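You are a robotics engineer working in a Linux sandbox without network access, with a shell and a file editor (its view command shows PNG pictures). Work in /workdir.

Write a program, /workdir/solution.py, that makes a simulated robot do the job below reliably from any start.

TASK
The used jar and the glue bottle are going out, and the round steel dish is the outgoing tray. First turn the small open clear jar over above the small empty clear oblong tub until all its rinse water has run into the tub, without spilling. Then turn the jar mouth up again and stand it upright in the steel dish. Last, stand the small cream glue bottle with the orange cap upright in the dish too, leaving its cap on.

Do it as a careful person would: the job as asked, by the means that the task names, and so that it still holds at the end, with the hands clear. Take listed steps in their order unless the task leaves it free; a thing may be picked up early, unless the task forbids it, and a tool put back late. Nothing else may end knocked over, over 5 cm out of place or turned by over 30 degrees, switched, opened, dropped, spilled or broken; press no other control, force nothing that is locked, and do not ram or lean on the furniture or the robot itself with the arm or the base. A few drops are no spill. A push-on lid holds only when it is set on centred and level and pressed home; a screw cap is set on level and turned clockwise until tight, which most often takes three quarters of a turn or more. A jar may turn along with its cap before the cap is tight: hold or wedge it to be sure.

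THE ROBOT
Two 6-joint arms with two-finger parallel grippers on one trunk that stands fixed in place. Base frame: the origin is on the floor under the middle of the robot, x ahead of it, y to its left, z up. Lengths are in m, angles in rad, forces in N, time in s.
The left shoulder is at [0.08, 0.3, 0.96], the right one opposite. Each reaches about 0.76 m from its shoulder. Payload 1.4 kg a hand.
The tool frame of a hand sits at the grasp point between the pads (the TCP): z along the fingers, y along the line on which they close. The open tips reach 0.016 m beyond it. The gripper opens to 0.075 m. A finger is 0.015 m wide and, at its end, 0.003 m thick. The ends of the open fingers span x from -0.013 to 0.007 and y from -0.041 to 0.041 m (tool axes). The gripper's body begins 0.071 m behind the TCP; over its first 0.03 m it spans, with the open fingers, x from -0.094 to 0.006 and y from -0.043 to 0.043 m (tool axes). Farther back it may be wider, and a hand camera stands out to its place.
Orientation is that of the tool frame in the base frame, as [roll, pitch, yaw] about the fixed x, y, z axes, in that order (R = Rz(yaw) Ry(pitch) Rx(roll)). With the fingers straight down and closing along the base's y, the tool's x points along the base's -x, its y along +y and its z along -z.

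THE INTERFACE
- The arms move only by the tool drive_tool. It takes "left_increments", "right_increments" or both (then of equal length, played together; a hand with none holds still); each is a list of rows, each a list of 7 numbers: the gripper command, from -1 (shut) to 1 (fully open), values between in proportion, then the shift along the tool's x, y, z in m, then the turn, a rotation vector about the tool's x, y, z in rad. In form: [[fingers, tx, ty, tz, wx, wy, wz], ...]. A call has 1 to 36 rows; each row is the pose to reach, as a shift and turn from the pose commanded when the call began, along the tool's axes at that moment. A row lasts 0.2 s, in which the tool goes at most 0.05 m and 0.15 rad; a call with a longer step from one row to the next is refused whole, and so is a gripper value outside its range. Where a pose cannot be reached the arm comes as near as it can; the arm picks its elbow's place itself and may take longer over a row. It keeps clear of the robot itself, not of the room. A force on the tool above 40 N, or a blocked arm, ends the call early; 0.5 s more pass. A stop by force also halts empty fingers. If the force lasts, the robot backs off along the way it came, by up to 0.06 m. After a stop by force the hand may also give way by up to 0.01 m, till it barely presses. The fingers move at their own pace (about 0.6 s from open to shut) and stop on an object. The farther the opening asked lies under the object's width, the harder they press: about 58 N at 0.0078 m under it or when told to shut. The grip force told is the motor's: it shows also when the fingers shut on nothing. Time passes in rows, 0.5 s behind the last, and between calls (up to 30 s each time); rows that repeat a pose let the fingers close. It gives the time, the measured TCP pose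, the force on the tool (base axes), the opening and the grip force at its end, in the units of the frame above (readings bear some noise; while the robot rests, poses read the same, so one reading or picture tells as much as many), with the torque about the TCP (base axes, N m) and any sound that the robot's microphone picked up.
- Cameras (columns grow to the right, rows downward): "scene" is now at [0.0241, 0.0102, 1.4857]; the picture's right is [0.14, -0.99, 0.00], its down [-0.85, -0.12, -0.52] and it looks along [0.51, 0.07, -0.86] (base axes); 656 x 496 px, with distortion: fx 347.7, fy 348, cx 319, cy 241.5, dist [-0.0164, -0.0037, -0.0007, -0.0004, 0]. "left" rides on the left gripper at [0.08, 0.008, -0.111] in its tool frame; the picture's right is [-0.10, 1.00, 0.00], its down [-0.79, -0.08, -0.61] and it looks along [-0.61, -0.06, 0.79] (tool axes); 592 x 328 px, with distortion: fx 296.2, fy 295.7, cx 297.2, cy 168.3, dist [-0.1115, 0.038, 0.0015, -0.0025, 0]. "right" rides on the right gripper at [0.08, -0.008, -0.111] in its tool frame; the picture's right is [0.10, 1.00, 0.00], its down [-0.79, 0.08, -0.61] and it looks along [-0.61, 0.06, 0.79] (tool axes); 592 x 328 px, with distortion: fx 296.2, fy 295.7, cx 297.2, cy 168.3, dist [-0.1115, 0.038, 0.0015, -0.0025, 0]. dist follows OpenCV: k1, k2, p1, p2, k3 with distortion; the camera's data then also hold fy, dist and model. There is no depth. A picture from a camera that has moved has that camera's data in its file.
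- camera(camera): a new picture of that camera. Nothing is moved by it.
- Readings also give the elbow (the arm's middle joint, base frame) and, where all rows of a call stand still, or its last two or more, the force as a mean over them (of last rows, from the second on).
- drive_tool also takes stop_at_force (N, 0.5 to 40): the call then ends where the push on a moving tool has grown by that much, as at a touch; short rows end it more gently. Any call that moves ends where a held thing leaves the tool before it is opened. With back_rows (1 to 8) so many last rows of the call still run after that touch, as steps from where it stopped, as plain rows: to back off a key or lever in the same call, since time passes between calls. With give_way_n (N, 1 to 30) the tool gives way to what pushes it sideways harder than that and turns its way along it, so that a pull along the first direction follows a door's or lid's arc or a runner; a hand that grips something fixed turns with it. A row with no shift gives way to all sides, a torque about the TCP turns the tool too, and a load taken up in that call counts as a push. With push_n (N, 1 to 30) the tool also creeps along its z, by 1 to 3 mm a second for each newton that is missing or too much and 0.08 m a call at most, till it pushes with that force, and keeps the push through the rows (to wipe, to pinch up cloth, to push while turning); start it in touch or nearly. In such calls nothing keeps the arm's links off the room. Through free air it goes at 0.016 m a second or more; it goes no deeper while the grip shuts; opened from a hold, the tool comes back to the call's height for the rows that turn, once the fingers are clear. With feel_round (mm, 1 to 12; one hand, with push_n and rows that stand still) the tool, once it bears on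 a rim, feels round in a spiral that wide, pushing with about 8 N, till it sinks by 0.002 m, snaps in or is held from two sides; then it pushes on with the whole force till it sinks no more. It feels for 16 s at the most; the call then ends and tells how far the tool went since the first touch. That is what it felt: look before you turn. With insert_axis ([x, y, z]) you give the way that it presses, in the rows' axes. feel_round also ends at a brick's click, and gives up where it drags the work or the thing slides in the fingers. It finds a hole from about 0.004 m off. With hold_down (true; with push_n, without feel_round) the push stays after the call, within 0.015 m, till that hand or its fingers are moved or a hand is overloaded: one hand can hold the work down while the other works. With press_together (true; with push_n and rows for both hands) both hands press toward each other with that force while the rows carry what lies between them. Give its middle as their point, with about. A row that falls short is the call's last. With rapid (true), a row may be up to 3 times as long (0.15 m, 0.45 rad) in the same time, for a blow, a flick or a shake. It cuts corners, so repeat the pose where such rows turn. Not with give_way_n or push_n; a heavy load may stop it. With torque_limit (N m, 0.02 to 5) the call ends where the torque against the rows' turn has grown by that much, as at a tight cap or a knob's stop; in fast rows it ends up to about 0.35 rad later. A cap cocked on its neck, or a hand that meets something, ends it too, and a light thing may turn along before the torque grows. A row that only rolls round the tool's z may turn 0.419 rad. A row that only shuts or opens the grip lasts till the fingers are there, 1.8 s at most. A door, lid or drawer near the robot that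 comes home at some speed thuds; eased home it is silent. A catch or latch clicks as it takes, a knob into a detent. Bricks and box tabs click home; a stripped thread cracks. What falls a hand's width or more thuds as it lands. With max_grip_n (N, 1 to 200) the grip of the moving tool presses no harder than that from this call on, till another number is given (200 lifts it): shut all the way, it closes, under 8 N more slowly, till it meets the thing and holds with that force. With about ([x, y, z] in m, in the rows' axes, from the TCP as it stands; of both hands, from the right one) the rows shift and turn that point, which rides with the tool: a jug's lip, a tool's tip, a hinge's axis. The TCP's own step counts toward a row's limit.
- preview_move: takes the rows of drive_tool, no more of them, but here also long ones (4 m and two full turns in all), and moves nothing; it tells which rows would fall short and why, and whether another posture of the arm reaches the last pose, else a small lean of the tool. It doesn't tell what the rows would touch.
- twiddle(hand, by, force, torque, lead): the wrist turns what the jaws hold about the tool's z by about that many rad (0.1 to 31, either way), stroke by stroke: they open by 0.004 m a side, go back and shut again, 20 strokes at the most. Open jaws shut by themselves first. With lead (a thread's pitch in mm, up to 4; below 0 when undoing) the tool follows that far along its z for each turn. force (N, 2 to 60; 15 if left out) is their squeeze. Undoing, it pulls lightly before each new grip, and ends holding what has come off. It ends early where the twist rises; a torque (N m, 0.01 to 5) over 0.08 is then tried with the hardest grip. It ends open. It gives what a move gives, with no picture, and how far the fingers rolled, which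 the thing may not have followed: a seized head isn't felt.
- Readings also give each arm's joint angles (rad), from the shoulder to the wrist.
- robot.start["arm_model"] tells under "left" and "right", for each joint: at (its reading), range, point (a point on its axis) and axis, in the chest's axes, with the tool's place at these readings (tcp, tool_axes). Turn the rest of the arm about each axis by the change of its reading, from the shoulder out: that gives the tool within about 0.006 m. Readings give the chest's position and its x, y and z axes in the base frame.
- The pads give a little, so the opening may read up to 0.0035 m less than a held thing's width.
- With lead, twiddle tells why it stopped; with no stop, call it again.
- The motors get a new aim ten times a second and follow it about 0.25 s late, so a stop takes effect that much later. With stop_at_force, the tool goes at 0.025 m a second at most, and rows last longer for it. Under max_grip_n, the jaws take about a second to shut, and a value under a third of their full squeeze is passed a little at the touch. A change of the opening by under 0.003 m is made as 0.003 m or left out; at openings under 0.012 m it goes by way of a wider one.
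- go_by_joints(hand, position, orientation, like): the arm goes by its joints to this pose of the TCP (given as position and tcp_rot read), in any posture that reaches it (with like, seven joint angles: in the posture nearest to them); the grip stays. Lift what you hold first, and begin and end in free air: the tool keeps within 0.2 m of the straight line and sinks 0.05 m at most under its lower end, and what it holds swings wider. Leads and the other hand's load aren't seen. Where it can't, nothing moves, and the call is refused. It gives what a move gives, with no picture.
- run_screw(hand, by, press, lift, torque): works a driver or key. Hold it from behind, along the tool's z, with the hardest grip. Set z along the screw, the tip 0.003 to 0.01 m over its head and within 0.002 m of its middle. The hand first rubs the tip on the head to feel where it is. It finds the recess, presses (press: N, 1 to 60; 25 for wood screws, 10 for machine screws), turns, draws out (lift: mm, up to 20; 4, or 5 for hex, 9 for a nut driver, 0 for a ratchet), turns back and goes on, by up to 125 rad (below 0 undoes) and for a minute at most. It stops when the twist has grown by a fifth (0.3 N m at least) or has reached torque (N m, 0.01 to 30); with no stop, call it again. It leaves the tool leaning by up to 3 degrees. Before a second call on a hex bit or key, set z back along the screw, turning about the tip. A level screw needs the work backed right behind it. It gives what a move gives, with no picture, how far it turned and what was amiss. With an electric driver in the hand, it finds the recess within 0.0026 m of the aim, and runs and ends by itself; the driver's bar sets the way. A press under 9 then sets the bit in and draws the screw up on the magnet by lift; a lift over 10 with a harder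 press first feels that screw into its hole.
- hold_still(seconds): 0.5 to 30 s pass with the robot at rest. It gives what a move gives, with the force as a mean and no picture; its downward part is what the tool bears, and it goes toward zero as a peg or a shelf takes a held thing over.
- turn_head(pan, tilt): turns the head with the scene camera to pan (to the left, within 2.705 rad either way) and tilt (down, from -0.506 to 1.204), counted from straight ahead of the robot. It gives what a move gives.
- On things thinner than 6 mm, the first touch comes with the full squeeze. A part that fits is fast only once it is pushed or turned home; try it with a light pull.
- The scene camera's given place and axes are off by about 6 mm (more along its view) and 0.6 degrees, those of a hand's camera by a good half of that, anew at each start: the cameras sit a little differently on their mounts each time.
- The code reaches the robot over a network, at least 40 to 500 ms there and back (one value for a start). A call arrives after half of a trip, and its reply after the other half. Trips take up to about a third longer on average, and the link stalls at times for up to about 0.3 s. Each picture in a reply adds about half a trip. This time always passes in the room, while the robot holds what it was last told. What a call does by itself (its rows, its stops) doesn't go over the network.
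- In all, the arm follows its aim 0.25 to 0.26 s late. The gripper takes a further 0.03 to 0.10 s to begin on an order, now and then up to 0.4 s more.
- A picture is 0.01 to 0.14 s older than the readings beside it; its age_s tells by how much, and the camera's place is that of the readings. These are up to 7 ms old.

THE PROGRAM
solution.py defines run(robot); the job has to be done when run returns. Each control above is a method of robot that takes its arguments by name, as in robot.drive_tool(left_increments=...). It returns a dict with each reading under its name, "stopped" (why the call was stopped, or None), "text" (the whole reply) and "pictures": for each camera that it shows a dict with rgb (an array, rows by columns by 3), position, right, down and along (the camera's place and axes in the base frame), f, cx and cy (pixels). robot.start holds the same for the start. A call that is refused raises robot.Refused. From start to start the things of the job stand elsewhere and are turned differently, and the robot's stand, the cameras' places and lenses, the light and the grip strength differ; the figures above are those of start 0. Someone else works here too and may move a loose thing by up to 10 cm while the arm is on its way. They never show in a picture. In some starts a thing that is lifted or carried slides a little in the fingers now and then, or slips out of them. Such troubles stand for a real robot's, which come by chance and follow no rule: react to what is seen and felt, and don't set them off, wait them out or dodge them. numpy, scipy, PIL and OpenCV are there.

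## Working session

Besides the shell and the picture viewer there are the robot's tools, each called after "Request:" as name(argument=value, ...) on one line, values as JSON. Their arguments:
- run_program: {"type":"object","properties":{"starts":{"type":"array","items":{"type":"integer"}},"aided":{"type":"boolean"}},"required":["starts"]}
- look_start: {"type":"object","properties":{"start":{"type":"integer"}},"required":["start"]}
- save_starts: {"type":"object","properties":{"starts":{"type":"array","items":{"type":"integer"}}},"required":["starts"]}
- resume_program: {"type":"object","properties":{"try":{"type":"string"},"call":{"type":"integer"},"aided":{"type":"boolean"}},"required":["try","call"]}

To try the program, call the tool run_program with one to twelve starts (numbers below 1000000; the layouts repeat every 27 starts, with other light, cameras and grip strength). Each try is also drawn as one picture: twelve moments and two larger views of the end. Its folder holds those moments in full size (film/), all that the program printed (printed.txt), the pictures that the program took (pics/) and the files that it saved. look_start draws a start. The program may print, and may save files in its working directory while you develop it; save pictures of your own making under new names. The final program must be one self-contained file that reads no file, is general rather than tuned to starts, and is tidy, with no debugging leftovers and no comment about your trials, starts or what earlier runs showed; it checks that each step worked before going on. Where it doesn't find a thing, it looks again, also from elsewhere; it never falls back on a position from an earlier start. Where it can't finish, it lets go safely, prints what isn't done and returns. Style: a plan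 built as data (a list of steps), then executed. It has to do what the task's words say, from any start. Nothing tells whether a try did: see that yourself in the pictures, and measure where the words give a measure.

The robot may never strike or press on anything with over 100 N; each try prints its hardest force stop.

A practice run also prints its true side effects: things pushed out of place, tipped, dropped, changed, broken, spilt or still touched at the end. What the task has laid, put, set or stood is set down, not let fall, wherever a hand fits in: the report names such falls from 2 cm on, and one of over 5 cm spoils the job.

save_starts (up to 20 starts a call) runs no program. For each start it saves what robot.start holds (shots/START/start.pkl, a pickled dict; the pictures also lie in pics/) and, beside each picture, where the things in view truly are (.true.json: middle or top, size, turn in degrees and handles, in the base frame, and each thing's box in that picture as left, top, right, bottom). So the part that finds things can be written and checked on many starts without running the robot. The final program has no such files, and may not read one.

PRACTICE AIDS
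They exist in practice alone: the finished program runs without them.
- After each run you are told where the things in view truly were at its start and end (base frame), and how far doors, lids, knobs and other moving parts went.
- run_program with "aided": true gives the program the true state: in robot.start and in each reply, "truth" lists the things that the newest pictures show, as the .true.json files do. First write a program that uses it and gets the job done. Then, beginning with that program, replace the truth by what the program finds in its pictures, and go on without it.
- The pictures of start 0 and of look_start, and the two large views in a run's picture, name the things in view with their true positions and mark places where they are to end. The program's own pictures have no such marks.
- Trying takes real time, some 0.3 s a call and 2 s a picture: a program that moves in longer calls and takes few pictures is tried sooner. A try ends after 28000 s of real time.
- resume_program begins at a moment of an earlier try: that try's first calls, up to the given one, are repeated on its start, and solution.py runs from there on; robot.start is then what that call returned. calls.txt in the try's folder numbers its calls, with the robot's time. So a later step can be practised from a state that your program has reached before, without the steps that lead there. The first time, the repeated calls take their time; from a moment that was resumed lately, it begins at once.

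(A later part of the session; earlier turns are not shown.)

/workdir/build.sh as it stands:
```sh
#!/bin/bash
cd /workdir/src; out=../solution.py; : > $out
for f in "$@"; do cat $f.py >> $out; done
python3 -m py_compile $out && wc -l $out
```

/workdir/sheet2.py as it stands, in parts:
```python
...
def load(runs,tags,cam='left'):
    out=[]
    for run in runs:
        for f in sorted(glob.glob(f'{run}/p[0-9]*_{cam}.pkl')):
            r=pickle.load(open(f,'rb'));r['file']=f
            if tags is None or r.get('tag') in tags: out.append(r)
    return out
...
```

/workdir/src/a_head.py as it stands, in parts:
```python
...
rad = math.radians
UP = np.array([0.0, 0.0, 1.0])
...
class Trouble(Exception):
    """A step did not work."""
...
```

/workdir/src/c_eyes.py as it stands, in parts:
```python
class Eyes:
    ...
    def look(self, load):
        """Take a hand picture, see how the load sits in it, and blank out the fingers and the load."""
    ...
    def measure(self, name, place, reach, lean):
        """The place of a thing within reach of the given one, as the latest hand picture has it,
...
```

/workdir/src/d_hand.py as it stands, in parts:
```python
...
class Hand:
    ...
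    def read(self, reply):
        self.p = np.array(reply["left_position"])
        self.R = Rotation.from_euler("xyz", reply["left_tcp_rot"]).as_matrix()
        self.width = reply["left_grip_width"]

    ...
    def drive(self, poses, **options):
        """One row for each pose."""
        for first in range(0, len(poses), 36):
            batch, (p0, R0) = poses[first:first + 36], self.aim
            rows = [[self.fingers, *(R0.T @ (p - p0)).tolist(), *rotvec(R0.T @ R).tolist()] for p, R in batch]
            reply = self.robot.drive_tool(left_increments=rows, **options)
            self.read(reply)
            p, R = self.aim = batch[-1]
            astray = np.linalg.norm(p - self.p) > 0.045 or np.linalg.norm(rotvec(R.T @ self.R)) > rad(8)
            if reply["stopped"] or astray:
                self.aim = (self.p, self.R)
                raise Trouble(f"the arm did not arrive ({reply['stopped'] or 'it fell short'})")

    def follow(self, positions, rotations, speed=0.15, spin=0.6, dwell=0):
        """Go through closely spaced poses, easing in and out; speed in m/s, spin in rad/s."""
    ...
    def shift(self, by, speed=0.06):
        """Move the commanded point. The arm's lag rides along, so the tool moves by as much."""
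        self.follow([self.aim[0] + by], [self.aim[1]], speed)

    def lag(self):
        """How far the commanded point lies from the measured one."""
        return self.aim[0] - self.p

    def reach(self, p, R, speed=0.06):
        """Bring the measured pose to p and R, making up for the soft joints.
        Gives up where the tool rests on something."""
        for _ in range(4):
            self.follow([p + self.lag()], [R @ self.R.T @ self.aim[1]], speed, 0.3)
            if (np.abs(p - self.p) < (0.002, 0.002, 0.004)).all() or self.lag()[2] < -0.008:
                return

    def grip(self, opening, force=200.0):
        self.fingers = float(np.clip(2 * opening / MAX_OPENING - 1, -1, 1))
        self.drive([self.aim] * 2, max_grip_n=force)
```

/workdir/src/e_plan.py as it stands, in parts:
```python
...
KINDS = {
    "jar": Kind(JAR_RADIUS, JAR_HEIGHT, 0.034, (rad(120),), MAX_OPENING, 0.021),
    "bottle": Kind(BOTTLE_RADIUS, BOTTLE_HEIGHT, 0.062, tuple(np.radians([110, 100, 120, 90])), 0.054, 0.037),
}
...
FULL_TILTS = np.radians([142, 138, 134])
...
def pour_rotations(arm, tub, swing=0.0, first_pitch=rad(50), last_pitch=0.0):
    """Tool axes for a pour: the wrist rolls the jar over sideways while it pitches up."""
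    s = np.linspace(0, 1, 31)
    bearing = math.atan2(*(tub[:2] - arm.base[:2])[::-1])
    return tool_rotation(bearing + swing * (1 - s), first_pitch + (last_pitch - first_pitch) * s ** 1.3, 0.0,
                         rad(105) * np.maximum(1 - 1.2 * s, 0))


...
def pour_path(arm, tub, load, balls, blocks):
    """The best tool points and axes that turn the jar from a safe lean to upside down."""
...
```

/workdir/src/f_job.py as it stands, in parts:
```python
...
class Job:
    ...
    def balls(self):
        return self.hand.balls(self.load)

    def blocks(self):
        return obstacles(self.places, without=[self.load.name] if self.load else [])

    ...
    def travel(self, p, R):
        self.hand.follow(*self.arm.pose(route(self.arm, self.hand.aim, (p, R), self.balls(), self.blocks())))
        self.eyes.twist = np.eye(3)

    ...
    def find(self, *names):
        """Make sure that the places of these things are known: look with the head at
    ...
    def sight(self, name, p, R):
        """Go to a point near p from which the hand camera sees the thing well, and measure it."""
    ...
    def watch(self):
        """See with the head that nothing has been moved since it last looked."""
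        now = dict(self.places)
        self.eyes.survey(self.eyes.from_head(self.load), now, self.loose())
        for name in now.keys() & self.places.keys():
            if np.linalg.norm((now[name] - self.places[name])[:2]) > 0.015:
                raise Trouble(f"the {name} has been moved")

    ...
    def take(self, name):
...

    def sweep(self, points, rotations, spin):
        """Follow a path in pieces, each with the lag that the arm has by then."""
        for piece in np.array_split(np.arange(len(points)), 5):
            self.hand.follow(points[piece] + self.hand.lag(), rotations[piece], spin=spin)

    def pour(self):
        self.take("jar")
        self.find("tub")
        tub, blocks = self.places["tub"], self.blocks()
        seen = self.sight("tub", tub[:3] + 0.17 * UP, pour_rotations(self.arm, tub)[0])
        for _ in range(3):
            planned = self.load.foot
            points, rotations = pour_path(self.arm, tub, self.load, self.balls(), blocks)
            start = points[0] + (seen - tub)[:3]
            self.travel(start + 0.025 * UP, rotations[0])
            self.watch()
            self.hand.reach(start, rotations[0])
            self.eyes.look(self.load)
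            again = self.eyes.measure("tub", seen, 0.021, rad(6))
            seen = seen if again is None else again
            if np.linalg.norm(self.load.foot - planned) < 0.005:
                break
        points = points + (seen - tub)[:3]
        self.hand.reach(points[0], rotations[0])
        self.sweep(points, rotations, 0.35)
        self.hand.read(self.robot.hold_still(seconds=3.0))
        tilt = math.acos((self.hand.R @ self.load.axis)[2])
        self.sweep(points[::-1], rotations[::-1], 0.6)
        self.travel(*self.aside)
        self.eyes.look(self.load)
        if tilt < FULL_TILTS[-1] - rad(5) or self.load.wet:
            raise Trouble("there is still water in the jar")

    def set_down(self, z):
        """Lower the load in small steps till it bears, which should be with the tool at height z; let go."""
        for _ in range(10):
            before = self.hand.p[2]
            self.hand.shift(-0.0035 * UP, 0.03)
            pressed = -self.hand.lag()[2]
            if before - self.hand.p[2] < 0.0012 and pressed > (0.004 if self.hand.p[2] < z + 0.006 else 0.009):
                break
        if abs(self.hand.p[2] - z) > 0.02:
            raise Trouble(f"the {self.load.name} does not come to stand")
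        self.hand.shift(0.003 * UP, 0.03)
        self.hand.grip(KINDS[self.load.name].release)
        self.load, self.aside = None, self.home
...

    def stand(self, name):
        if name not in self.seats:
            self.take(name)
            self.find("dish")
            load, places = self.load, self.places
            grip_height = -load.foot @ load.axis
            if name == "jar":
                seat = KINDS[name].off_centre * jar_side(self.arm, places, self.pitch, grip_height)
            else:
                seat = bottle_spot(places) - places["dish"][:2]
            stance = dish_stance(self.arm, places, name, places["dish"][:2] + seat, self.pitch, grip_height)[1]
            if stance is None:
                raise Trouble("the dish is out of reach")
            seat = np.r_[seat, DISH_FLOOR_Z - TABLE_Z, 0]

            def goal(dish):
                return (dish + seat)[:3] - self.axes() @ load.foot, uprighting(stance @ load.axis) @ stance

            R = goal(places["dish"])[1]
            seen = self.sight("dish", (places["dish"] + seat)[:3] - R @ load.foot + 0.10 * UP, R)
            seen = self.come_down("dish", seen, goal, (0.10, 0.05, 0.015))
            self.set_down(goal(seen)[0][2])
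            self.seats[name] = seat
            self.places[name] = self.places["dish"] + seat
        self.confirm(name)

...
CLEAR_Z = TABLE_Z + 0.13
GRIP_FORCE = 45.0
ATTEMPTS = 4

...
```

```bash
cd /workdir && python3 - <<'E'
s=open('src/f_job.py').read()
a=s.index('    def sweep(');b=s.index('    def stand(')
s=s[:a]+'''    def pour(self):
        self.take("jar")
        self.find("tub")
        tub = self.places["tub"]
        seen = self.sight("tub", tub[:3] + 0.17 * UP, pour_rotations(self.arm, tub)[0])
        for _ in range(3):
            planned = self.load.foot
            points, rotations = pour_path(self.arm, tub, self.load, self.balls(), self.blocks())
            points += SAG * UP - tub[:3]
            self.travel(seen[:3] + points[0], rotations[0])
            self.watch()
            self.eyes.look(self.load)
            again = self.eyes.measure("tub", seen, 0.021, rad(6))
            seen = seen if again is None else again
            if np.linalg.norm(self.load.foot - planned) < 0.005:
                break
        self.hand.follow(seen[:3] + points, rotations, spin=0.35, dwell=15)
        tilt = math.acos((self.hand.R @ self.load.axis)[2])
        self.hand.follow(seen[:3] + points[::-1], rotations[::-1])
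        self.travel(*self.aside)
        self.eyes.look(self.load)
        if tilt < FULL_TILTS[-1] - rad(5) or self.load.wet:
            raise Trouble("there is still water in the jar")

    def set_down(self, z):
        """Lower the load in small steps till it bears, which should be with the tool at height z; let go."""
        free = self.hand.lag()[2]
        for _ in range(10):
            before = self.hand.p[2]
            self.hand.shift(-0.0035 * UP, 0.03)
            pressed = free - self.hand.lag()[2]
            if before - self.hand.p[2] < 0.0012 and pressed > (0.003 if self.hand.p[2] < z + 0.007 else 0.008):
                break
        if abs(self.hand.p[2] - z) > 0.02:
            raise Trouble(f"the {self.load.name} does not come to stand")
        self.hand.shift(max(pressed, 0.003) * UP, 0.03)
        self.hand.grip(KINDS[self.load.name].release)
        self.load, self.aside = None, self.home
        self.hand.shift(0.11 * UP, 0.08)

'''+s[b:]
s=s.replace('GRIP_FORCE = 45.0\n','SAG = 0.024         # of the stretched arm under its command\nGRIP_FORCE = 45.0\n')
open('src/f_job.py','w').write(s)
s=open('src/d_hand.py').read()
s=s.replace('self.lag()[2] < -0.008','self.lag()[2] < -0.011').replace('> 0.045 or','> 0.05 or')
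open('src/d_hand.py','w').write(s)
s=open('src/z_rec.py').read()
import re
s=re.sub(r"_wrap\(Job, 'sweep'.*\n","",s)
open('src/z_rec.py','w').write(s)
E
./build.sh a_head b_arm c_see c_shapes d_hand c_eyes e_plan f_job z_rec
```

```text
1236 ../solution.py
```

Request:
run_program(starts=[7,10,0,6,14,16], aided=true)

```text
start 7: the program ran to its end; ended at 140 s after 99 calls; force stops 0; side effects: none; picture: runs/014_start7/film.png
truly, at the start (base frame, m): silica gel jar middle [0.38, 0.171, 0.784], turned 72.0 degrees; dry box middle [0.544, -0.001, 0.77], turned -117.0 degrees; nut dish top [0.341, -0.009, 0.754], turned -127.0 degrees; small glue bottle middle [0.275, 0.184, 0.795], turned 114.0 degrees; near blue lid flap middle [0.452, -0.363, 0.841], turned to 222.0 degrees (shut 0.0, open 222.0); duct tape roll middle [0.4, -0.278, 0.824], turned 0.0 degrees; white gauge strip middle [0.418, -0.397, 0.741], its own corners [[0.382, -0.425, 0.74], [0.463, -0.389, 0.74], [0.454, -0.369, 0.74], [0.373, -0.405, 0.74]], 100% lying open; glue bottle cap middle [0.275, 0.184, 0.842], turned 114.0 degrees; grey note card middle [0.383, -0.238, 0.842], its own corners [[0.318, -0.217, 0.745], [0.442, -0.207, 0.744], [0.447, -0.253, 0.939], [0.323, -0.263, 0.94]], 27% lying open; big laptop s key middle [0.454, -0.55, 0.76], slid to -0.0 (shut 0.0, open 0.002); clear tool box middle [0.448, -0.232, 0.805], turned -90.0 degrees; big laptop power button middle [0.524, -0.513, 0.76], slid to -0.0 (shut 0.0, open 0.001); parts leaflet middle [0.443, -0.203, 0.849], its own corners [[0.311, -0.185, 0.744], [0.511, -0.293, 0.744], [0.514, -0.294, 0.954], [0.311, -0.175, 0.954]], 5% lying open; big laptop space key middle [0.419, -0.618,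 0.76], slid to -0.0 (shut 0.0, open 0.002); bubble mailer middle [0.443, -0.158, 0.894], its own corners [[0.344, -0.165, 0.744], [0.542, -0.165, 0.744], [0.542, -0.165, 1.044], [0.344, -0.165, 1.044]], 3% lying open; big laptop middle [0.43, -0.663, 0.751], turned -89.0 degrees
truly, at the end (base frame, m): silica gel jar middle [0.326, -0.031, 0.798], turned 40.0 degrees; dry box middle [0.544, -0.001, 0.77], turned -117.0 degrees; nut dish top [0.341, -0.009, 0.754], turned -127.0 degrees; small glue bottle middle [0.361, 0.005, 0.809], turned 107.0 degrees; near blue lid flap middle [0.452, -0.363, 0.841], turned to 222.0 degrees (shut 0.0, open 222.0); duct tape roll middle [0.4, -0.278, 0.824], turned 0.0 degrees; white gauge strip middle [0.418, -0.397, 0.741], its own corners [[0.382, -0.425, 0.74], [0.463, -0.389, 0.74], [0.454, -0.369, 0.74], [0.373, -0.405, 0.74]], 100% lying open; grey note card middle [0.383, -0.238, 0.842], its own corners [[0.318, -0.217, 0.745], [0.442, -0.207, 0.744], [0.447, -0.253, 0.939], [0.323, -0.263, 0.94]], 27% lying open; big laptop s key middle [0.454, -0.55, 0.76], slid to -0.0 (shut 0.0, open 0.002); clear tool box middle [0.448, -0.232, 0.805], turned -90.0 degrees; big laptop power button middle [0.524, -0.513, 0.76], slid to -0.0 (shut 0.0, open 0.001); parts leaflet middle [0.443, -0.203, 0.849], its own corners [[0.311, -0.185, 0.744], [0.511, -0.293, 0.744], [0.514, -0.294, 0.954], [0.311, -0.175, 0.954]], 5% lying open; big laptop space key middle [0.419, -0.618, 0.76], slid to -0.0 (shut 0.0, open 0.002); bubble mailer middle [0.443, -0.158, 0.894], its own corners [[0.344, -0.165, 0.744], [0.542, -0.165, 0.744], [0.542, -0.165, 1.044], [0.344, -0.165, 1.044]], 3% lying open; big laptop middle [0.43, -0.663, 0.751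], turned -89.0 degrees; rear blue lid flap middle [0.444, -0.125, 0.83], turned to 258.0 degrees (shut 0.0, open 258.0)
truly, parts that move: near blue lid flap turns from 0 (shut) to 222 (open) degrees: 222 at the start, 222 to 222 on the way, 222 at the end; big laptop s key slides from 0 (shut) to 2 (open) mm: -0 at the start, -0 to -0 on the way, -0 at the end; big laptop power button slides from 0 (shut) to 1 (open) mm: -0 at the start, -0 to -0 on the way, -0 at the end; big laptop space key slides from 0 (shut) to 2 (open) mm: -0 at the start, -0 to -0 on the way, -0 at the end; rear blue lid flap turns from 0 (shut) to 258 (open) degrees: 258 at the start, 258 to 258 on the way, 258 at the end; small printer start button slides from 0 (shut) to 2 (open) mm: -0 at the start, -0 to -0 on the way, -0 at the end

start 10: the program ran to its end; ended at 158 s after 90 calls; force stops 0; side effects: none; picture: runs/014_start10/film.png
truly, at the start (base frame, m): silica gel jar middle [0.509, 0.22, 0.784], turned 138.0 degrees; dry box middle [0.538, -0.003, 0.77], turned 64.0 degrees; nut dish top [0.337, 0.004, 0.754], turned 86.0 degrees; small glue bottle middle [0.395, 0.138, 0.795], turned 14.0 degrees; near blue lid flap middle [0.452, -0.363, 0.841], turned to 222.0 degrees (shut 0.0, open 222.0); duct tape roll middle [0.4, -0.278, 0.824], turned 0.0 degrees; white gauge strip middle [0.418, -0.397, 0.741], its own corners [[0.382, -0.425, 0.74], [0.463, -0.389, 0.74], [0.454, -0.369, 0.74], [0.373, -0.405, 0.74]], 100% lying open; glue bottle cap middle [0.395, 0.138, 0.842], turned 14.0 degrees; grey note card middle [0.383, -0.238, 0.842], its own corners [[0.318, -0.217, 0.745], [0.442, -0.207, 0.744], [0.447, -0.253, 0.939], [0.323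, -0.263, 0.94]], 27% lying open; big laptop s key middle [0.454, -0.55, 0.76], slid to -0.0 (shut 0.0, open 0.002); clear tool box middle [0.448, -0.232, 0.805], turned -90.0 degrees; parts leaflet middle [0.443, -0.203, 0.849], its own corners [[0.311, -0.185, 0.744], [0.511, -0.293, 0.744], [0.514, -0.294, 0.954], [0.311, -0.175, 0.954]], 5% lying open; big laptop space key middle [0.419, -0.618, 0.76], slid to -0.0 (shut 0.0, open 0.002); bubble mailer middle [0.443, -0.158, 0.894], its own corners [[0.344, -0.165, 0.744], [0.542, -0.165, 0.744], [0.542, -0.165, 1.044], [0.344, -0.165, 1.044]], 3% lying open; fuse case middle [0.555, -0.244, 0.774], turned -90.0 degrees; rear blue lid flap middle [0.444, -0.125, 0.83], turned to 258.0 degrees (shut 0.0, open 258.0)
truly, at the end (base frame, m): silica gel jar middle [0.328, -0.017, 0.798], turned 102.0 degrees; dry box middle [0.538, -0.003, 0.77], turned 64.0 degrees; nut dish top [0.337, 0.004, 0.754], turned 86.0 degrees; small glue bottle middle [0.353, 0.031, 0.809], turned 9.0 degrees; near blue lid flap middle [0.452, -0.363, 0.841], turned to 222.0 degrees (shut 0.0, open 222.0); duct tape roll middle [0.4, -0.278, 0.824], turned 0.0 degrees; white gauge strip middle [0.418, -0.397, 0.741], its own corners [[0.382, -0.425, 0.74], [0.463, -0.389, 0.74], [0.454, -0.369, 0.74], [0.373, -0.405, 0.74]], 100% lying open; grey note card middle [0.383, -0.238, 0.842], its own corners [[0.318, -0.217, 0.745], [0.442, -0.207, 0.744], [0.447, -0.253, 0.939], [0.323, -0.263, 0.94]], 27% lying open; big laptop s key middle [0.454, -0.55, 0.76], slid to -0.0 (shut 0.0, open 0.002); clear tool box middle [0.448, -0.232, 0.805], turned -90.0 degrees; parts leaflet middle [0.443, -0.203, 0.849], its own corners [[0.311,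 -0.185, 0.744], [0.511, -0.293, 0.744], [0.514, -0.294, 0.954], [0.311, -0.175, 0.954]], 5% lying open; big laptop space key middle [0.419, -0.618, 0.76], slid to -0.0 (shut 0.0, open 0.002); bubble mailer middle [0.443, -0.158, 0.894], its own corners [[0.344, -0.165, 0.744], [0.542, -0.165, 0.744], [0.542, -0.165, 1.044], [0.344, -0.165, 1.044]], 3% lying open; glue bottle cap middle [0.353, 0.031, 0.856], turned 9.0 degrees; rear blue lid flap middle [0.444, -0.125, 0.83], turned to 258.0 degrees (shut 0.0, open 258.0); big laptop middle [0.43, -0.663, 0.751], turned -89.0 degrees
truly, parts that move: near blue lid flap turns from 0 (shut) to 222 (open) degrees: 222 at the start, 222 to 222 on the way, 222 at the end; big laptop s key slides from 0 (shut) to 2 (open) mm: -0 at the start, -0 to -0 on the way, -0 at the end; big laptop space key slides from 0 (shut) to 2 (open) mm: -0 at the start, -0 to -0 on the way, -0 at the end; rear blue lid flap turns from 0 (shut) to 258 (open) degrees: 258 at the start, 258 to 258 on the way, 258 at the end; small printer start button slides from 0 (shut) to 2 (open) mm: -0 at the start, -0 to -0 on the way, -0 at the end; small printer head slides from -90 (shut) to 20 (open) mm: 0 at the start, 0 to 0 on the way, 0 at the end

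start 0: the program ran to its end; ended at 141 s after 93 calls; force stops 0; side effects: none; picture: runs/014_start0/film.png
truly, at the start (base frame, m): silica gel jar middle [0.499, 0.134, 0.784], turned 115.0 degrees; dry box middle [0.67, -0.032, 0.77], turned -119.0 degrees; nut dish top [0.483, -0.026, 0.754], turned 17.0 degrees; small glue bottle middle [0.403, 0.206, 0.795], turned -143.0 degrees; glue bottle cap middle [0.403, 0.206, 0.842], turned -143.0 degrees; grey note card middle [0.483, -0.288, 0.842], its own corners [[0.418, -0.267, 0.745], [0.542, -0.257, 0.744], [0.547, -0.303, 0.939], [0.423, -0.313, 0.94]], 27% lying open; duct tape roll middle [0.5, -0.328, 0.824], turned 0.0 degrees; parts leaflet middle [0.543, -0.253, 0.849], its own corners [[0.411, -0.235, 0.744], [0.611, -0.343, 0.744], [0.614, -0.344, 0.954], [0.411, -0.225, 0.954]], 5% lying open; bubble mailer middle [0.543, -0.208, 0.894], its own corners [[0.444, -0.215, 0.744], [0.642, -0.215, 0.744], [0.642, -0.215, 1.044], [0.444, -0.215, 1.044]], 3% lying open; clear tool box middle [0.548, -0.282, 0.805], turned -90.0 degrees; near blue lid flap middle [0.552, -0.413, 0.841], turned to 222.0 degrees (shut 0.0, open 222.0); rear blue lid flap middle [0.544, -0.175, 0.83], turned to 258.0 degrees (shut 0.0, open 258.0); white gauge strip middle [0.518, -0.447, 0.741], its own corners [[0.482, -0.475, 0.74], [0.563, -0.439, 0.74], [0.554, -0.419, 0.74], [0.473, -0.455, 0.74]], 100% lying open; steel parts dish middle [0.483, -0.026, 0.761], turned 17.0 degrees; fuse case middle [0.655, -0.294, 0.774], turned -90.0 degrees; nozzle pack middle [0.728, 0.128, 0.749], turned -8.0 degrees
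truly, at the end (base frame, m): silica gel jar middle [0.477, -0.048, 0.798], turned 112.0 degrees; dry box middle [0.67, -0.032, 0.77], turned -119.0 degrees; nut dish top [0.483, -0.026, 0.754], turned 18.0 degrees; small glue bottle middle [0.492, 0.017, 0.809], turned 56.0 degrees; grey note card middle [0.483, -0.288, 0.842], its own corners [[0.418, -0.267, 0.745], [0.542, -0.257, 0.744], [0.547, -0.303, 0.939], [0.423, -0.313, 0.94]], 27% lying open; duct tape roll middle [0.5, -0.328, 0.824], turned 0.0 degrees; parts leaflet middle [0.543, -0.253, 0.849], its own corners [[0.411, -0.235, 0.744], [0.611, -0.343, 0.744], [0.614, -0.344, 0.954], [0.411, -0.225, 0.954]], 5% lying open; bubble mailer middle [0.543, -0.208, 0.894], its own corners [[0.444, -0.215, 0.744], [0.642, -0.215, 0.744], [0.642, -0.215, 1.044], [0.444, -0.215, 1.044]], 3% lying open; clear tool box middle [0.548, -0.282, 0.805], turned -90.0 degrees; near blue lid flap middle [0.552, -0.413, 0.841], turned to 222.0 degrees (shut 0.0, open 222.0); rear blue lid flap middle [0.544, -0.175, 0.83], turned to 258.0 degrees (shut 0.0, open 258.0); white gauge strip middle [0.518, -0.447, 0.741], its own corners [[0.482, -0.475, 0.74], [0.563, -0.439, 0.74], [0.554, -0.419, 0.74], [0.473, -0.455, 0.74]], 100% lying open; glue bottle cap middle [0.492, 0.017, 0.856], turned 56.0 degrees; steel parts dish middle [0.483, -0.026, 0.761], turned 18.0 degrees; big laptop escape key middle [0.604, -0.549, 0.76], slid to -0.0 (shut 0.0, open 0.002); big laptop s key middle [0.554, -0.6, 0.76], slid to -0.0 (shut 0.0, open 0.002)
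truly, parts that move: near blue lid flap turns from 0 (shut) to 222 (open) degrees: 222 at the start, 222 to 222 on the way, 222 at the end; rear blue lid flap turns from 0 (shut) to 258 (open) degrees: 258 at the start, 258 to 258 on the way, 258 at the end; small printer start button slides from 0 (shut) to 2 (open) mm: -0 at the start, -0 to -0 on the way, -0 at the end; small printer arm slides from 6 (shut) to -130 (open) mm: -0 at the start, -0 to -0 on the way, -0 at the end; small printer head slides from -90 (shut) to 20 (open) mm: 0 at the start, 0 to 0 on the way, 0 at the end; big laptop escape key slides from 0 (shut) to 2 (open) mm: -0 at the start, -0 to -0 on the way, -0 at the end; big laptop s key slides from 0 (shut) to 2 (open) mm: -0 at the start, -0 to -0 on the way, -0 at the end

start 6: the program ran to its end; ended at 181 s after 100 calls; force stops 0; side effects: none; picture: runs/014_start6/film.png
truly, at the start (base frame, m): silica gel jar middle [0.557, 0.164, 0.784], turned 131.0 degrees; dry box middle [0.605, -0.095, 0.77], turned -19.0 degrees; nut dish top [0.397, -0.058, 0.754], turned -162.0 degrees; small glue bottle middle [0.413, 0.142, 0.795], turned 104.0 degrees; grey note card middle [0.433, -0.286, 0.841], its own corners [[0.368, -0.263, 0.746], [0.492, -0.252, 0.745], [0.498, -0.303, 0.938], [0.374, -0.314, 0.939]], 29% lying open; duct tape roll middle [0.45, -0.328, 0.824], turned 0.0 degrees; glue bottle cap middle [0.413, 0.142, 0.842], turned 104.0 degrees; parts leaflet middle [0.493, -0.253, 0.849], its own corners [[0.361, -0.235, 0.744], [0.561, -0.343, 0.744], [0.564, -0.344, 0.954], [0.361, -0.225, 0.954]], 5% lying open; bubble mailer middle [0.493, -0.208, 0.894], its own corners [[0.394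, -0.215, 0.744], [0.592, -0.215, 0.744], [0.592, -0.215, 1.044], [0.394, -0.215, 1.044]], 3% lying open; clear tool box middle [0.498, -0.282, 0.805], turned -90.0 degrees; near blue lid flap middle [0.502, -0.413, 0.841], turned to 222.0 degrees (shut 0.0, open 222.0); rear blue lid flap middle [0.494, -0.175, 0.83], turned to 258.0 degrees (shut 0.0, open 258.0); white gauge strip middle [0.468, -0.447, 0.741], its own corners [[0.432, -0.475, 0.74], [0.513, -0.439, 0.74], [0.504, -0.419, 0.74], [0.423, -0.455, 0.74]], 100% lying open; steel parts dish middle [0.397, -0.058, 0.761], turned -162.0 degrees; nozzle pack middle [0.678, 0.128, 0.749], turned -8.0 degrees; big laptop s key middle [0.504, -0.6, 0.76], slid to -0.0 (shut 0.0, open 0.002)
truly, at the end (base frame, m): silica gel jar middle [0.385, -0.074, 0.798], turned -46.0 degrees; dry box middle [0.605, -0.095, 0.77], turned -19.0 degrees; nut dish top [0.397, -0.058, 0.754], turned -162.0 degrees; small glue bottle middle [0.421, -0.028, 0.809], turned -71.0 degrees; grey note card middle [0.433, -0.286, 0.841], its own corners [[0.368, -0.263, 0.746], [0.492, -0.252, 0.744], [0.498, -0.303, 0.938], [0.374, -0.314, 0.939]], 29% lying open; duct tape roll middle [0.45, -0.328, 0.824], turned 0.0 degrees; parts leaflet middle [0.493, -0.253, 0.849], its own corners [[0.361, -0.235, 0.744], [0.561, -0.343, 0.744], [0.564, -0.344, 0.954], [0.361, -0.225, 0.954]], 5% lying open; bubble mailer middle [0.493, -0.208, 0.894], its own corners [[0.394, -0.215, 0.744], [0.592, -0.215, 0.744], [0.592, -0.215, 1.044], [0.394, -0.215, 1.044]], 3% lying open; clear tool box middle [0.498, -0.282, 0.805], turned -90.0 degrees; near blue lid flap middle [0.502, -0.413, 0.841], turned to 222.0 degrees (shut 0.0, open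 222.0); rear blue lid flap middle [0.494, -0.175, 0.83], turned to 258.0 degrees (shut 0.0, open 258.0); white gauge strip middle [0.468, -0.447, 0.741], its own corners [[0.432, -0.475, 0.74], [0.513, -0.439, 0.74], [0.504, -0.419, 0.74], [0.423, -0.455, 0.74]], 100% lying open; steel parts dish middle [0.397, -0.058, 0.761], turned -162.0 degrees; glue bottle cap middle [0.421, -0.028, 0.856], turned -71.0 degrees; big laptop s key middle [0.504, -0.6, 0.76], slid to -0.0 (shut 0.0, open 0.002); nozzle pack middle [0.678, 0.128, 0.749], turned -8.0 degrees
truly, parts that move: near blue lid flap turns from 0 (shut) to 222 (open) degrees: 222 at the start, 222 to 222 on the way, 222 at the end; rear blue lid flap turns from 0 (shut) to 258 (open) degrees: 258 at the start, 258 to 258 on the way, 258 at the end; big laptop s key slides from 0 (shut) to 2 (open) mm: -0 at the start, -0 to -0 on the way, -0 at the end; small printer start button slides from 0 (shut) to 2 (open) mm: -0 at the start, -0 to -0 on the way, -0 at the end; small printer arm slides from 6 (shut) to -130 (open) mm: -0 at the start, -0 to -0 on the way, -0 at the end; small printer head slides from -90 (shut) to 20 (open) mm: 0 at the start, 0 to 0 on the way, 0 at the end; big laptop space key slides from 0 (shut) to 2 (open) mm: -0 at the start, -0 to -0 on the way, -0 at the end

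start 14: the program ran to its end; ended at 183 s after 117 calls; force stops 0; side effects: none; picture: runs/014_start14/film.png
truly, at the start (base frame, m): silica gel jar middle [0.582, 0.155, 0.784], turned 9.0 degrees; dry box middle [0.59, -0.052, 0.77], turned -80.0 degrees; nut dish top [0.433, -0.004, 0.754], turned -85.0 degrees; small glue bottle middle [0.353, 0.175, 0.795], turned -132.0 degrees; grey note card middle [0.434, -0.286, 0.841], its own corners [[0.368, -0.263, 0.746], [0.492, -0.251, 0.744], [0.499, -0.303, 0.937], [0.375, -0.314, 0.939]], 30% lying open; glue bottle cap middle [0.353, 0.175, 0.842], turned -132.0 degrees; duct tape roll middle [0.45, -0.328, 0.824], turned 0.0 degrees; parts leaflet middle [0.493, -0.253, 0.849], its own corners [[0.361, -0.235, 0.744], [0.561, -0.343, 0.744], [0.564, -0.344, 0.954], [0.361, -0.225, 0.954]], 5% lying open; bubble mailer middle [0.493, -0.208, 0.894], its own corners [[0.394, -0.215, 0.744], [0.592, -0.215, 0.744], [0.592, -0.215, 1.044], [0.394, -0.215, 1.044]], 3% lying open; clear tool box middle [0.498, -0.282, 0.805], turned -90.0 degrees; near blue lid flap middle [0.502, -0.413, 0.841], turned to 222.0 degrees (shut 0.0, open 222.0); rear blue lid flap middle [0.494, -0.175, 0.83], turned to 258.0 degrees (shut 0.0, open 258.0); white gauge strip middle [0.468, -0.447, 0.741], its own corners [[0.432, -0.475, 0.74], [0.513, -0.439, 0.74], [0.504, -0.419, 0.74], [0.423, -0.455, 0.74]], 100% lying open; steel parts dish middle [0.433, -0.004, 0.761], turned -85.0 degrees; nozzle pack middle [0.678, 0.128, 0.749], turned -8.0 degrees; big laptop escape key middle [0.554, -0.549, 0.76], slid to -0.0 (shut 0.0, open 0.002)
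truly, at the end (base frame, m): silica gel jar middle [0.452, 0.007, 0.798], turned 134.0 degrees; dry box middle [0.59, -0.052, 0.77], turned -80.0 degrees; nut dish top [0.433, -0.004, 0.754], turned -85.0 degrees; small glue bottle middle [0.405, -0.019, 0.809], turned 11.0 degrees; grey note card middle [0.434, -0.286, 0.841], its own corners [[0.368, -0.263, 0.746], [0.492, -0.251, 0.744], [0.499, -0.303, 0.937], [0.375, -0.314, 0.939]], 30% lying open; duct tape roll middle [0.45, -0.328, 0.824], turned 0.0 degrees; parts leaflet middle [0.493, -0.253, 0.849], its own corners [[0.361, -0.235, 0.744], [0.561, -0.343, 0.744], [0.564, -0.344, 0.954], [0.361, -0.225, 0.954]], 5% lying open; bubble mailer middle [0.493, -0.208, 0.894], its own corners [[0.394, -0.215, 0.744], [0.592, -0.215, 0.744], [0.592, -0.215, 1.044], [0.394, -0.215, 1.044]], 3% lying open; clear tool box middle [0.498, -0.282, 0.805], turned -90.0 degrees; near blue lid flap middle [0.502, -0.413, 0.841], turned to 222.0 degrees (shut 0.0, open 222.0); rear blue lid flap middle [0.494, -0.175, 0.83], turned to 258.0 degrees (shut 0.0, open 258.0); white gauge strip middle [0.468, -0.447, 0.741], its own corners [[0.432, -0.475, 0.74], [0.513, -0.439, 0.74], [0.504, -0.419, 0.74], [0.423, -0.455, 0.74]], 100% lying open; glue bottle cap middle [0.405, -0.019, 0.856], turned 11.0 degrees; steel parts dish middle [0.433, -0.004, 0.761], turned -85.0 degrees; big laptop escape key middle [0.554, -0.549, 0.76], slid to -0.0 (shut 0.0, open 0.002); big laptop s key middle [0.504, -0.6, 0.76], slid to -0.0 (shut 0.0, open 0.002)
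truly, parts that move: near blue lid flap turns from 0 (shut) to 222 (open) degrees: 222 at the start, 222 to 222 on the way, 222 at the end; rear blue lid flap turns from 0 (shut) to 258 (open) degrees: 258 at the start, 258 to 258 on the way, 258 at the end; big laptop escape key slides from 0 (shut) to 2 (open) mm: -0 at the start, -0 to -0 on the way, -0 at the end; big laptop s key slides from 0 (shut) to 2 (open) mm: -0 at the start, -0 to -0 on the way, -0 at the end; small printer start button slides from 0 (shut) to 2 (open) mm: -0 at the start, -0 to -0 on the way, -0 at the end; small printer head slides from -90 (shut) to 20 (open) mm: 0 at the start, 0 to 0 on the way, 0 at the end; small printer arm slides from 6 (shut) to -130 (open) mm: -0 at the start, -0 to -0 on the way, -0 at the end

start 16: the program ran to its end; ended at 203 s after 103 calls; force stops 0; side effects: none; picture: runs/014_start16/film.png
truly, at the start (base frame, m): silica gel jar middle [0.428, 0.191, 0.784], turned 0.0 degrees; dry box middle [0.527, -0.028, 0.77], turned 92.0 degrees; nut dish top [0.364, -0.025, 0.754], turned 174.0 degrees; small glue bottle middle [0.5, 0.111, 0.795], turned -139.0 degrees; grey note card middle [0.433, -0.234, 0.84], its own corners [[0.367, -0.209, 0.746], [0.492, -0.197, 0.745], [0.499, -0.253, 0.936], [0.375, -0.265, 0.937]], 32% lying open; duct tape roll middle [0.45, -0.278, 0.824], turned 0.0 degrees; parts leaflet middle [0.493, -0.203, 0.849], its own corners [[0.361, -0.185, 0.744], [0.561, -0.293, 0.744], [0.564, -0.294, 0.954], [0.361, -0.175, 0.954]], 5% lying open; bubble mailer middle [0.493, -0.158, 0.894], its own corners [[0.394, -0.165, 0.744], [0.592, -0.165, 0.744], [0.592, -0.165, 1.044], [0.394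, -0.165, 1.044]], 3% lying open; glue bottle cap middle [0.5, 0.111, 0.842], turned -139.0 degrees; clear tool box middle [0.498, -0.232, 0.805], turned -90.0 degrees; near blue lid flap middle [0.502, -0.363, 0.841], turned to 222.0 degrees (shut 0.0, open 222.0); rear blue lid flap middle [0.494, -0.125, 0.83], turned to 258.0 degrees (shut 0.0, open 258.0); white gauge strip middle [0.468, -0.397, 0.741], its own corners [[0.432, -0.425, 0.74], [0.513, -0.389, 0.74], [0.504, -0.369, 0.74], [0.423, -0.405, 0.74]], 100% lying open; steel parts dish middle [0.364, -0.025, 0.761], turned 174.0 degrees; fuse case middle [0.605, -0.244, 0.774], turned -90.0 degrees; nozzle pack middle [0.678, 0.178, 0.749], turned -8.0 degrees
truly, at the end (base frame, m): silica gel jar middle [0.351, -0.046, 0.798], turned -19.0 degrees; dry box middle [0.527, -0.028, 0.77], turned 92.0 degrees; nut dish top [0.364, -0.025, 0.754], turned 174.0 degrees; small glue bottle middle [0.383, 0.005, 0.809], turned -164.0 degrees; grey note card middle [0.433, -0.234, 0.84], its own corners [[0.367, -0.209, 0.746], [0.492, -0.197, 0.745], [0.499, -0.253, 0.936], [0.375, -0.265, 0.937]], 32% lying open; duct tape roll middle [0.45, -0.278, 0.824], turned 0.0 degrees; parts leaflet middle [0.493, -0.203, 0.849], its own corners [[0.361, -0.185, 0.744], [0.561, -0.293, 0.744], [0.564, -0.294, 0.954], [0.361, -0.175, 0.954]], 5% lying open; bubble mailer middle [0.493, -0.158, 0.894], its own corners [[0.394, -0.165, 0.744], [0.592, -0.165, 0.744], [0.592, -0.165, 1.044], [0.394, -0.165, 1.044]], 3% lying open; clear tool box middle [0.498, -0.232, 0.805], turned -90.0 degrees; near blue lid flap middle [0.502, -0.363, 0.841], turned to 222.0 degrees (shut 0.0, open 222.0); rear blue lid flap middle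 [0.494, -0.125, 0.83], turned to 258.0 degrees (shut 0.0, open 258.0); white gauge strip middle [0.468, -0.397, 0.741], its own corners [[0.432, -0.425, 0.74], [0.513, -0.389, 0.74], [0.504, -0.369, 0.74], [0.423, -0.405, 0.74]], 100% lying open; steel parts dish middle [0.364, -0.025, 0.761], turned 174.0 degrees; glue bottle cap middle [0.383, 0.005, 0.856], turned -164.0 degrees; nozzle pack middle [0.678, 0.178, 0.749], turned -8.0 degrees; big laptop s key middle [0.504, -0.55, 0.76], slid to -0.0 (shut 0.0, open 0.002)
truly, parts that move: near blue lid flap turns from 0 (shut) to 222 (open) degrees: 222 at the start, 222 to 222 on the way, 222 at the end; rear blue lid flap turns from 0 (shut) to 258 (open) degrees: 258 at the start, 258 to 258 on the way, 258 at the end; small printer start button slides from 0 (shut) to 2 (open) mm: -0 at the start, -0 to -0 on the way, -0 at the end; small printer head slides from -90 (shut) to 20 (open) mm: 0 at the start, 0 to 0 on the way, 0 at the end; big laptop s key slides from 0 (shut) to 2 (open) mm: -0 at the start, -0 to -0 on the way, -0 at the end; big laptop space key slides from 0 (shut) to 2 (open) mm: -0 at the start, -0 to -0 on the way, -0 at the end
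```

```bash
cd /workdir; for r in runs/014_*; do echo == $r; grep -v "survey\|load sc\|come_down" $r/notes.txt | cut -c1-170; done
```

```text
== runs/014_start0
  grasp jar 120 az 85
    6 p003 take:jar/sight:jar                           jar sc 0.35 d [-4  2  0] rel [  -5   32 -140] tw [-1.4 -1.8] true-app [1 3] lag [-1 -3 -5]
   20 p009 pour/sight:tub                               tub sc 0.27 d [-3 10 -4] rel [  92    6 -168] tw [ 0.8 -0.1] true-app [ 1 -3] lag [ 5 -4  6]
   23 p011 pour                                         tub sc 0.24 d [  0 -13   3] rel [ -53  -36 -156] tw [-0.1  2.4] true-app [ 1 10] lag [7 1 9]
   31 p014 stand:jar/sight:dish                         dish sc 0.46 d [0 0 3] rel [   6  -42 -142] tw [-2.5 -2.1] true-app [-1  5] lag [ 0 -4  0]
  release at 7 lag [-2  0 -4]
   50 p019 stand:jar/confirm:jar/sight:dish             dish sc 0.49 d [ 4 -1  3] rel [  12  -38 -142] tw [-3.9 -2.8] true-app [-5  5] lag [ 3 -1  9]
   50 p019 stand:jar/confirm:jar                        jar sc 0.26 d [-1  1 -1] rel [   6  -57 -129] tw [-3.6 -3.4] true-app [-5  2] lag [ 3 -1  9]
  grasp bottle 120 az -120
   54 p021 take:bottle/sight:bottle                     bottle sc 0.53 d [-2  9 -3] rel [  -3   38 -167] tw [-0.5  1.9] true-app [ 0 -2] lag [ 0  2 -1]
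   68 p027 stand:bottle/sight:dish                      dish sc 0.43 d [-4  5  1] rel [  76  -93 -228] tw [-2.4 -0.5] true-app [ 2 -1] lag [ 3 -3  4]
  release at 0 lag [-1 -1  0]
   92 p033 stand:bottle/confirm:bottle/sight:dish       dish sc 0.41 d [0 7 6] rel [  83  -91 -222] tw [-2.3 -1.8] true-app [-1 -2] lag [ 2 -1 14]
   92 p033 stand:bottle/confirm:bottle                  bottle sc 0.53 d [ -1   8 -11] rel [  94  -47 -219] tw [-1.8 -1.9] true-app [-3 -3] lag [ 2 -1 14]
Done: the jar is emptied and stands in the dish with the glue bottle.
cpu 17 calls 93 seats {'jar': [-6, -19], 'bottle': [11, 43]} true {'jar': [-6, -22], 'bottle': [9, 43]}
== runs/014_start10
  grasp jar 120 az 95
    6 p003 take:jar/sight:jar                           jar sc 0.40 d [-12  -8  -3] rel [ -12  -35 -140] tw [-2.2 -1.7] true-app [-2  2] lag [ 1  0 -3]
   21 p009 pour/sight:tub                               tub sc 0.42 d [-10   5  -1] rel [ -36   31 -222] tw [3.5 1.1] true-app [ 0 -6] lag [ 4 -4  9]
   24 p011 pour                                         tub sc 0.34 d [ 2 -8  0] rel [ -49  -19 -162] tw [1.6 2.1] true-app [-2  2] lag [ 3 -1 -2]
   32 p014 stand:jar/sight:dish                         dish sc 0.51 d [  1 -13   0] rel [ -20  -54 -153] tw [-2.5 -3. ] true-app [-6  3] lag [-3 -2 -3]
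  release at 2 lag [-3  0 -3]
   51 p019 stand:jar/confirm:jar/sight:dish             dish sc 0.51 d [ 0 -4 -2] rel [ -11  -27 -164] tw [-0.2 -2.4] true-app [-6 -6] lag [ 1  2 -3]
   51 p019 stand:jar/confirm:jar                        jar sc 0.21 d [ 0 -9 -2] rel [ -21  -54 -153] tw [-0.4 -1.7] true-app [-5  1] lag [ 1  2 -3]
  grasp bottle 100 az 75
   55 p021 take:bottle/sight:bottle                     bottle sc 0.50 d [-6 -4  0] rel [  -4    1 -160] tw [-2.3 -0.5] true-app [-2  0] lag [1 2 3]
   69 p027 stand:bottle/sight:dish                      dish sc 0.44 d [ -2 -10   6] rel [  76  -72 -192] tw [-3. -0.] true-app [-3  0] lag [-1 -3  3]
  release at 0 lag [-3  0 -4]
   89 p032 stand:bottle/confirm:bottle/sight:dish       dish sc 0.36 d [  5 -17   1] rel [  -5   -1 -179] tw [-3.3 -2.6] true-app [-10   7] lag [-1 -1 -1]
   89 p032 stand:bottle/confirm:bottle                  bottle sc 0.45 d [-5 -1  1] rel [   1   29 -164] tw [-2.7  0.5] true-app [0 5] lag [-1 -1 -1]
Done: the jar is emptied and stands in the dish with the glue bottle.
cpu 17 calls 90 seats {'jar': [-10, -27], 'bottle': [6, 30]} true {'jar': [-9, -21], 'bottle': [16, 27]}
== runs/014_start14
  grasp jar 120 az 95
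    6 p003 take:jar/sight:jar                           jar sc 0.37 d [-3 -9  6] rel [  -4   22 -131] tw [0.6 2.6] true-app [1 3] lag [-1 -2 -3]
   * stopped 16 stopped in row 10 (left hand): the held thing left the tool; the commanded pose is now the measured one
Trouble while trying to take the jar: the arm did not arrive (stopped in row 10 (left hand): the held thing left the tool; the commanded pose is now the measured one)
  grasp jar 120 az 95
   25 p009 take:jar/sight:jar                           jar sc 0.39 d [-2 -9  4] rel [  -3   20 -132] tw [0.5 2.4] true-app [1 3] lag [ 0 -4 -3]
   39 p015 pour/sight:tub                               tub sc 0.40 d [-1 -5  7] rel [ -28   -8 -190] tw [3.2 1.8] true-app [ 2 -1] lag [ 3 -3  3]
   42 p017 pour                                         tub sc 0.32 d [ 16   5 -10] rel [ -42   -4 -161] tw [ 2.5 -3.4] true-app [-14  -6] lag [ 4 -1  4]
   51 p020 stand:jar/sight:dish                         dish sc 0.47 d [ -3 -16   9] rel [  38  -28 -133] tw [ 0.1 -0.8] true-app [ 4 15] lag [1 0 4]
  release at 10 lag [ 4 -2 12]
   74 p026 stand:jar/confirm:jar/sight:dish             dish sc 0.48 d [ -9 -10   8] rel [  -4  -10 -175] tw [2.9 2.9] true-app [10  8] lag [0 0 6]
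   74 p026 stand:jar/confirm:jar                        jar sc 0.24 d [ 5  2 15] rel [  20    2 -146] tw [3.1 3. ] true-app [5 7] lag [0 0 6]
  grasp bottle 100 az 75
   78 p028 take:bottle/sight:bottle                     bottle sc 0.42 d [ 3 -3 -8] rel [   2    0 -172] tw [1.2 1.7] true-app [-1  1] lag [-2  0 -2]
   93 p035 stand:bottle/sight:dish                      dish sc 0.44 d [  4 -11   7] rel [   4    5 -195] tw [ 2.5 -1.3] true-app [-3 10] lag [1 0 0]
  release at -1 lag [ 0  2 -1]
  116 p041 stand:bottle/confirm:bottle/sight:dish       dish sc 0.46 d [  1 -10   6] rel [   1  -15 -170] tw [2.6 0.5] true-app [0 9] lag [1 1 6]
  116 p041 stand:bottle/confirm:bottle                  bottle sc 0.43 d [ 1  4 -3] rel [ -28  -27 -160] tw [3.7 0.2] true-app [1 6] lag [1 1 6]
Done: the jar is emptied and stands in the dish with the glue bottle.
cpu 20 calls 117 seats {'jar': [23, 13], 'bottle': [-29, -13]} true {'jar': [19, 11], 'bottle': [-28, -15]}
== runs/014_start16
  grasp jar 120 az 85
    6 p003 take:jar/sight:jar                           jar sc 0.44 d [-2 -3 -6] rel [  -3  -30 -141] tw [-1.6 -0.8] true-app [2 2] lag [-1  0 -1]
   26 p010 pour/sight:tub                               tub sc 0.46 d [-2 -4 -2] rel [ -28   23 -228] tw [0.1 2.7] true-app [3 0] lag [ 3 -3  4]
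   29 p012 pour                                         tub sc 0.36 d [ 4  5 -1] rel [ -52    6 -156] tw [1.9 2.5] true-app [-2 -5] lag [3 0 0]
   32 p014 pour                                         tub sc 0.33 d [ 6 -9  2] rel [ -53  -14 -149] tw [-0.1 -1.6] true-app [-8  4] lag [ 5 -1  4]
   40 p017 stand:jar/sight:dish                         dish sc 0.44 d [-2 -8  2] rel [ -53  -19 -147] tw [-1.8  1.6] true-app [4 4] lag [-2  0 -5]
  release at 6 lag [-1  1 -2]
   59 p022 stand:jar/confirm:jar/sight:dish             dish sc 0.48 d [ 0 -6  0] rel [ -19  -35 -161] tw [-1.7  1.1] true-app [2 2] lag [-1  1 -3]
   59 p022 stand:jar/confirm:jar                        jar sc 0.21 d [-3 -4 -5] rel [ -33  -57 -152] tw [-1.9  1.2] true-app [3 3] lag [-1  1 -3]
  grasp bottle 90 az 85
   63 p024 take:bottle/sight:bottle                     bottle sc 0.49 d [ 4 -3 -1] rel [   6    0 -168] tw [-3.3  0.5] true-app [-1  3] lag [ 2  0 -4]
   79 p030 stand:bottle/sight:dish                      dish sc 0.39 d [11 -6  8] rel [  20   18 -186] tw [-0.3 -1.9] true-app [-9  2] lag [-2 -5  7]
  release at -6 lag [-2  1 -1]
  102 p035 stand:bottle/confirm:bottle/sight:dish       dish sc 0.35 d [  5 -11  -1] rel [  41   -8 -182] tw [-2.5  0.1] true-app [-3  7] lag [-2 -2  3]
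  102 p035 stand:bottle/confirm:bottle                  bottle sc 0.32 d [-2  2  4] rel [  57   24 -164] tw [-2.1  1.3] true-app [0 5] lag [-2 -2  3]
Done: the jar is emptied and stands in the dish with the glue bottle.
cpu 23 calls 103 seats {'jar': [-14, -22], 'bottle': [16, 31]} true {'jar': [-13, -21], 'bottle': [19, 30]}
== runs/014_start6
  grasp jar 120 az -125
    6 p003 take:jar/sight:jar                           jar sc 0.32 d [-11  -1   6] rel [ -12   -3 -162] tw [0.6 1.5] true-app [1 2] lag [ 0  1 -4]
   26 p011 pour/sight:tub                               tub sc 0.45 d [-3  2 -1] rel [  29  -32 -212] tw [ 2.5 -0.3] true-app [-3 -1] lag [ 2 -4 18]
   29 p013 pour                                         tub sc 0.33 d [ 2 -7  3] rel [ -55    2 -193] tw [-0.3 -1.5] true-app [-5  6] lag [ 4 -1  2]
   37 p016 stand:jar/sight:dish                         dish sc 0.51 d [-7  0  4] rel [ -27  -41 -149] tw [ 0.2 -0.1] true-app [0 0] lag [-1  0 -6]
  release at 5 lag [-2  1 -3]
   56 p021 stand:jar/confirm:jar/sight:dish             dish sc 0.51 d [-7  3  3] rel [ -48  -38 -163] tw [ 1.3 -0.4] true-app [ 0 -3] lag [ 0 -1 -4]
   56 p021 stand:jar/confirm:jar                        jar sc 0.20 d [-1  0  1] rel [ -60  -56 -148] tw [ 1.2 -1.2] true-app [ 0 -1] lag [ 0 -1 -4]
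  grasp bottle 100 az -125
   60 p023 take:bottle/sight:bottle                     bottle sc 0.52 d [-10  -2  -1] rel [ -11   -5 -163] tw [-1.3  2.5] true-app [2 4] lag [0 0 1]
   81 p031 stand:bottle/sight:dish                      dish sc 0.44 d [-5  0  8] rel [  65  -64 -217] tw [ 0.8 -1.2] true-app [-1  0] lag [-1 -4  2]
  release at 5 lag [-1  0 -4]
   99 p036 stand:bottle/confirm:bottle/sight:dish       dish sc 0.40 d [-16  -2   2] rel [  54  -62 -230] tw [0.1 1.9] true-app [10  2] lag [ 0 -1  5]
   99 p036 stand:bottle/confirm:bottle                  bottle sc 0.44 d [ 7 -1 -3] rel [  81  -33 -219] tw [-0.3  2.7] true-app [7 3] lag [ 0 -1  5]
Done: the jar is emptied and stands in the dish with the glue bottle.
cpu 17 calls 100 seats {'jar': [-12, -19], 'bottle': [26, 29]} true {'jar': [-12, -16], 'bottle': [24, 30]}
== runs/014_start7
  grasp jar 120 az 80
    6 p003 take:jar/sight:jar                           jar sc 0.35 d [-5  2 -2] rel [  -7   33 -139] tw [-1.6  2.4] true-app [4 4] lag [-2 -2 -4]
   20 p009 pour/sight:tub                               tub sc 0.39 d [-10   4   5] rel [ -36   30 -222] tw [1.5 4. ] true-app [8 6] lag [ 4 -3  4]
   23 p011 pour                                         tub sc 0.31 d [ 8 -4  1] rel [ -46  -18 -157] tw [0.2 0.8] true-app [0 9] lag [ 4  0 -1]
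   31 p014 stand:jar/sight:dish                         dish sc 0.43 d [  1 -10   4] rel [ -15  -28 -135] tw [-2.8 -0.6] true-app [ 1 12] lag [-1 -4 -1]
  release at 8 lag [ 1  1 -1]
   52 p019 stand:jar/confirm:jar/sight:dish             dish sc 0.47 d [-3  2  4] rel [ -47    1 -161] tw [1.4 2.2] true-app [ 5 -1] lag [ 2  2 -5]
   52 p019 stand:jar/confirm:jar                        jar sc 0.27 d [ 0 -6  0] rel [ -62  -20 -147] tw [2.4 2.4] true-app [ 6 -1] lag [ 2  2 -5]
  grasp bottle 90 az 60
   56 p021 take:bottle/sight:bottle                     bottle sc 0.45 d [-1  4  0] rel [   2    8 -162] tw [-0.7  2.5] true-app [1 3] lag [2 1 1]
   69 p027 stand:bottle/sight:dish                      dish sc 0.43 d [  5 -13   7] rel [  15   19 -199] tw [-0.3 -0.3] true-app [-3 14] lag [ 0 -1  0]
  release at 2 lag [-1  1 -1]
   98 p036 stand:bottle/confirm:bottle/sight:dish       dish sc 0.36 d [ 6 -7  5] rel [  15   11 -181] tw [ 1.4 -1. ] true-app [-4  9] lag [-1 -2  5]
   98 p036 stand:bottle/confirm:bottle                  bottle sc 0.45 d [ -8 -17   7] rel [  26   22 -160] tw [2.5 0.2] true-app [ 5 11] lag [-1 -2  5]
Done: the jar is emptied and stands in the dish with the glue bottle.
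cpu 19 calls 99 seats {'jar': [-15, -21], 'bottle': [11, 12]} true {'jar': [-15, -22], 'bottle': [20, 14]}
```

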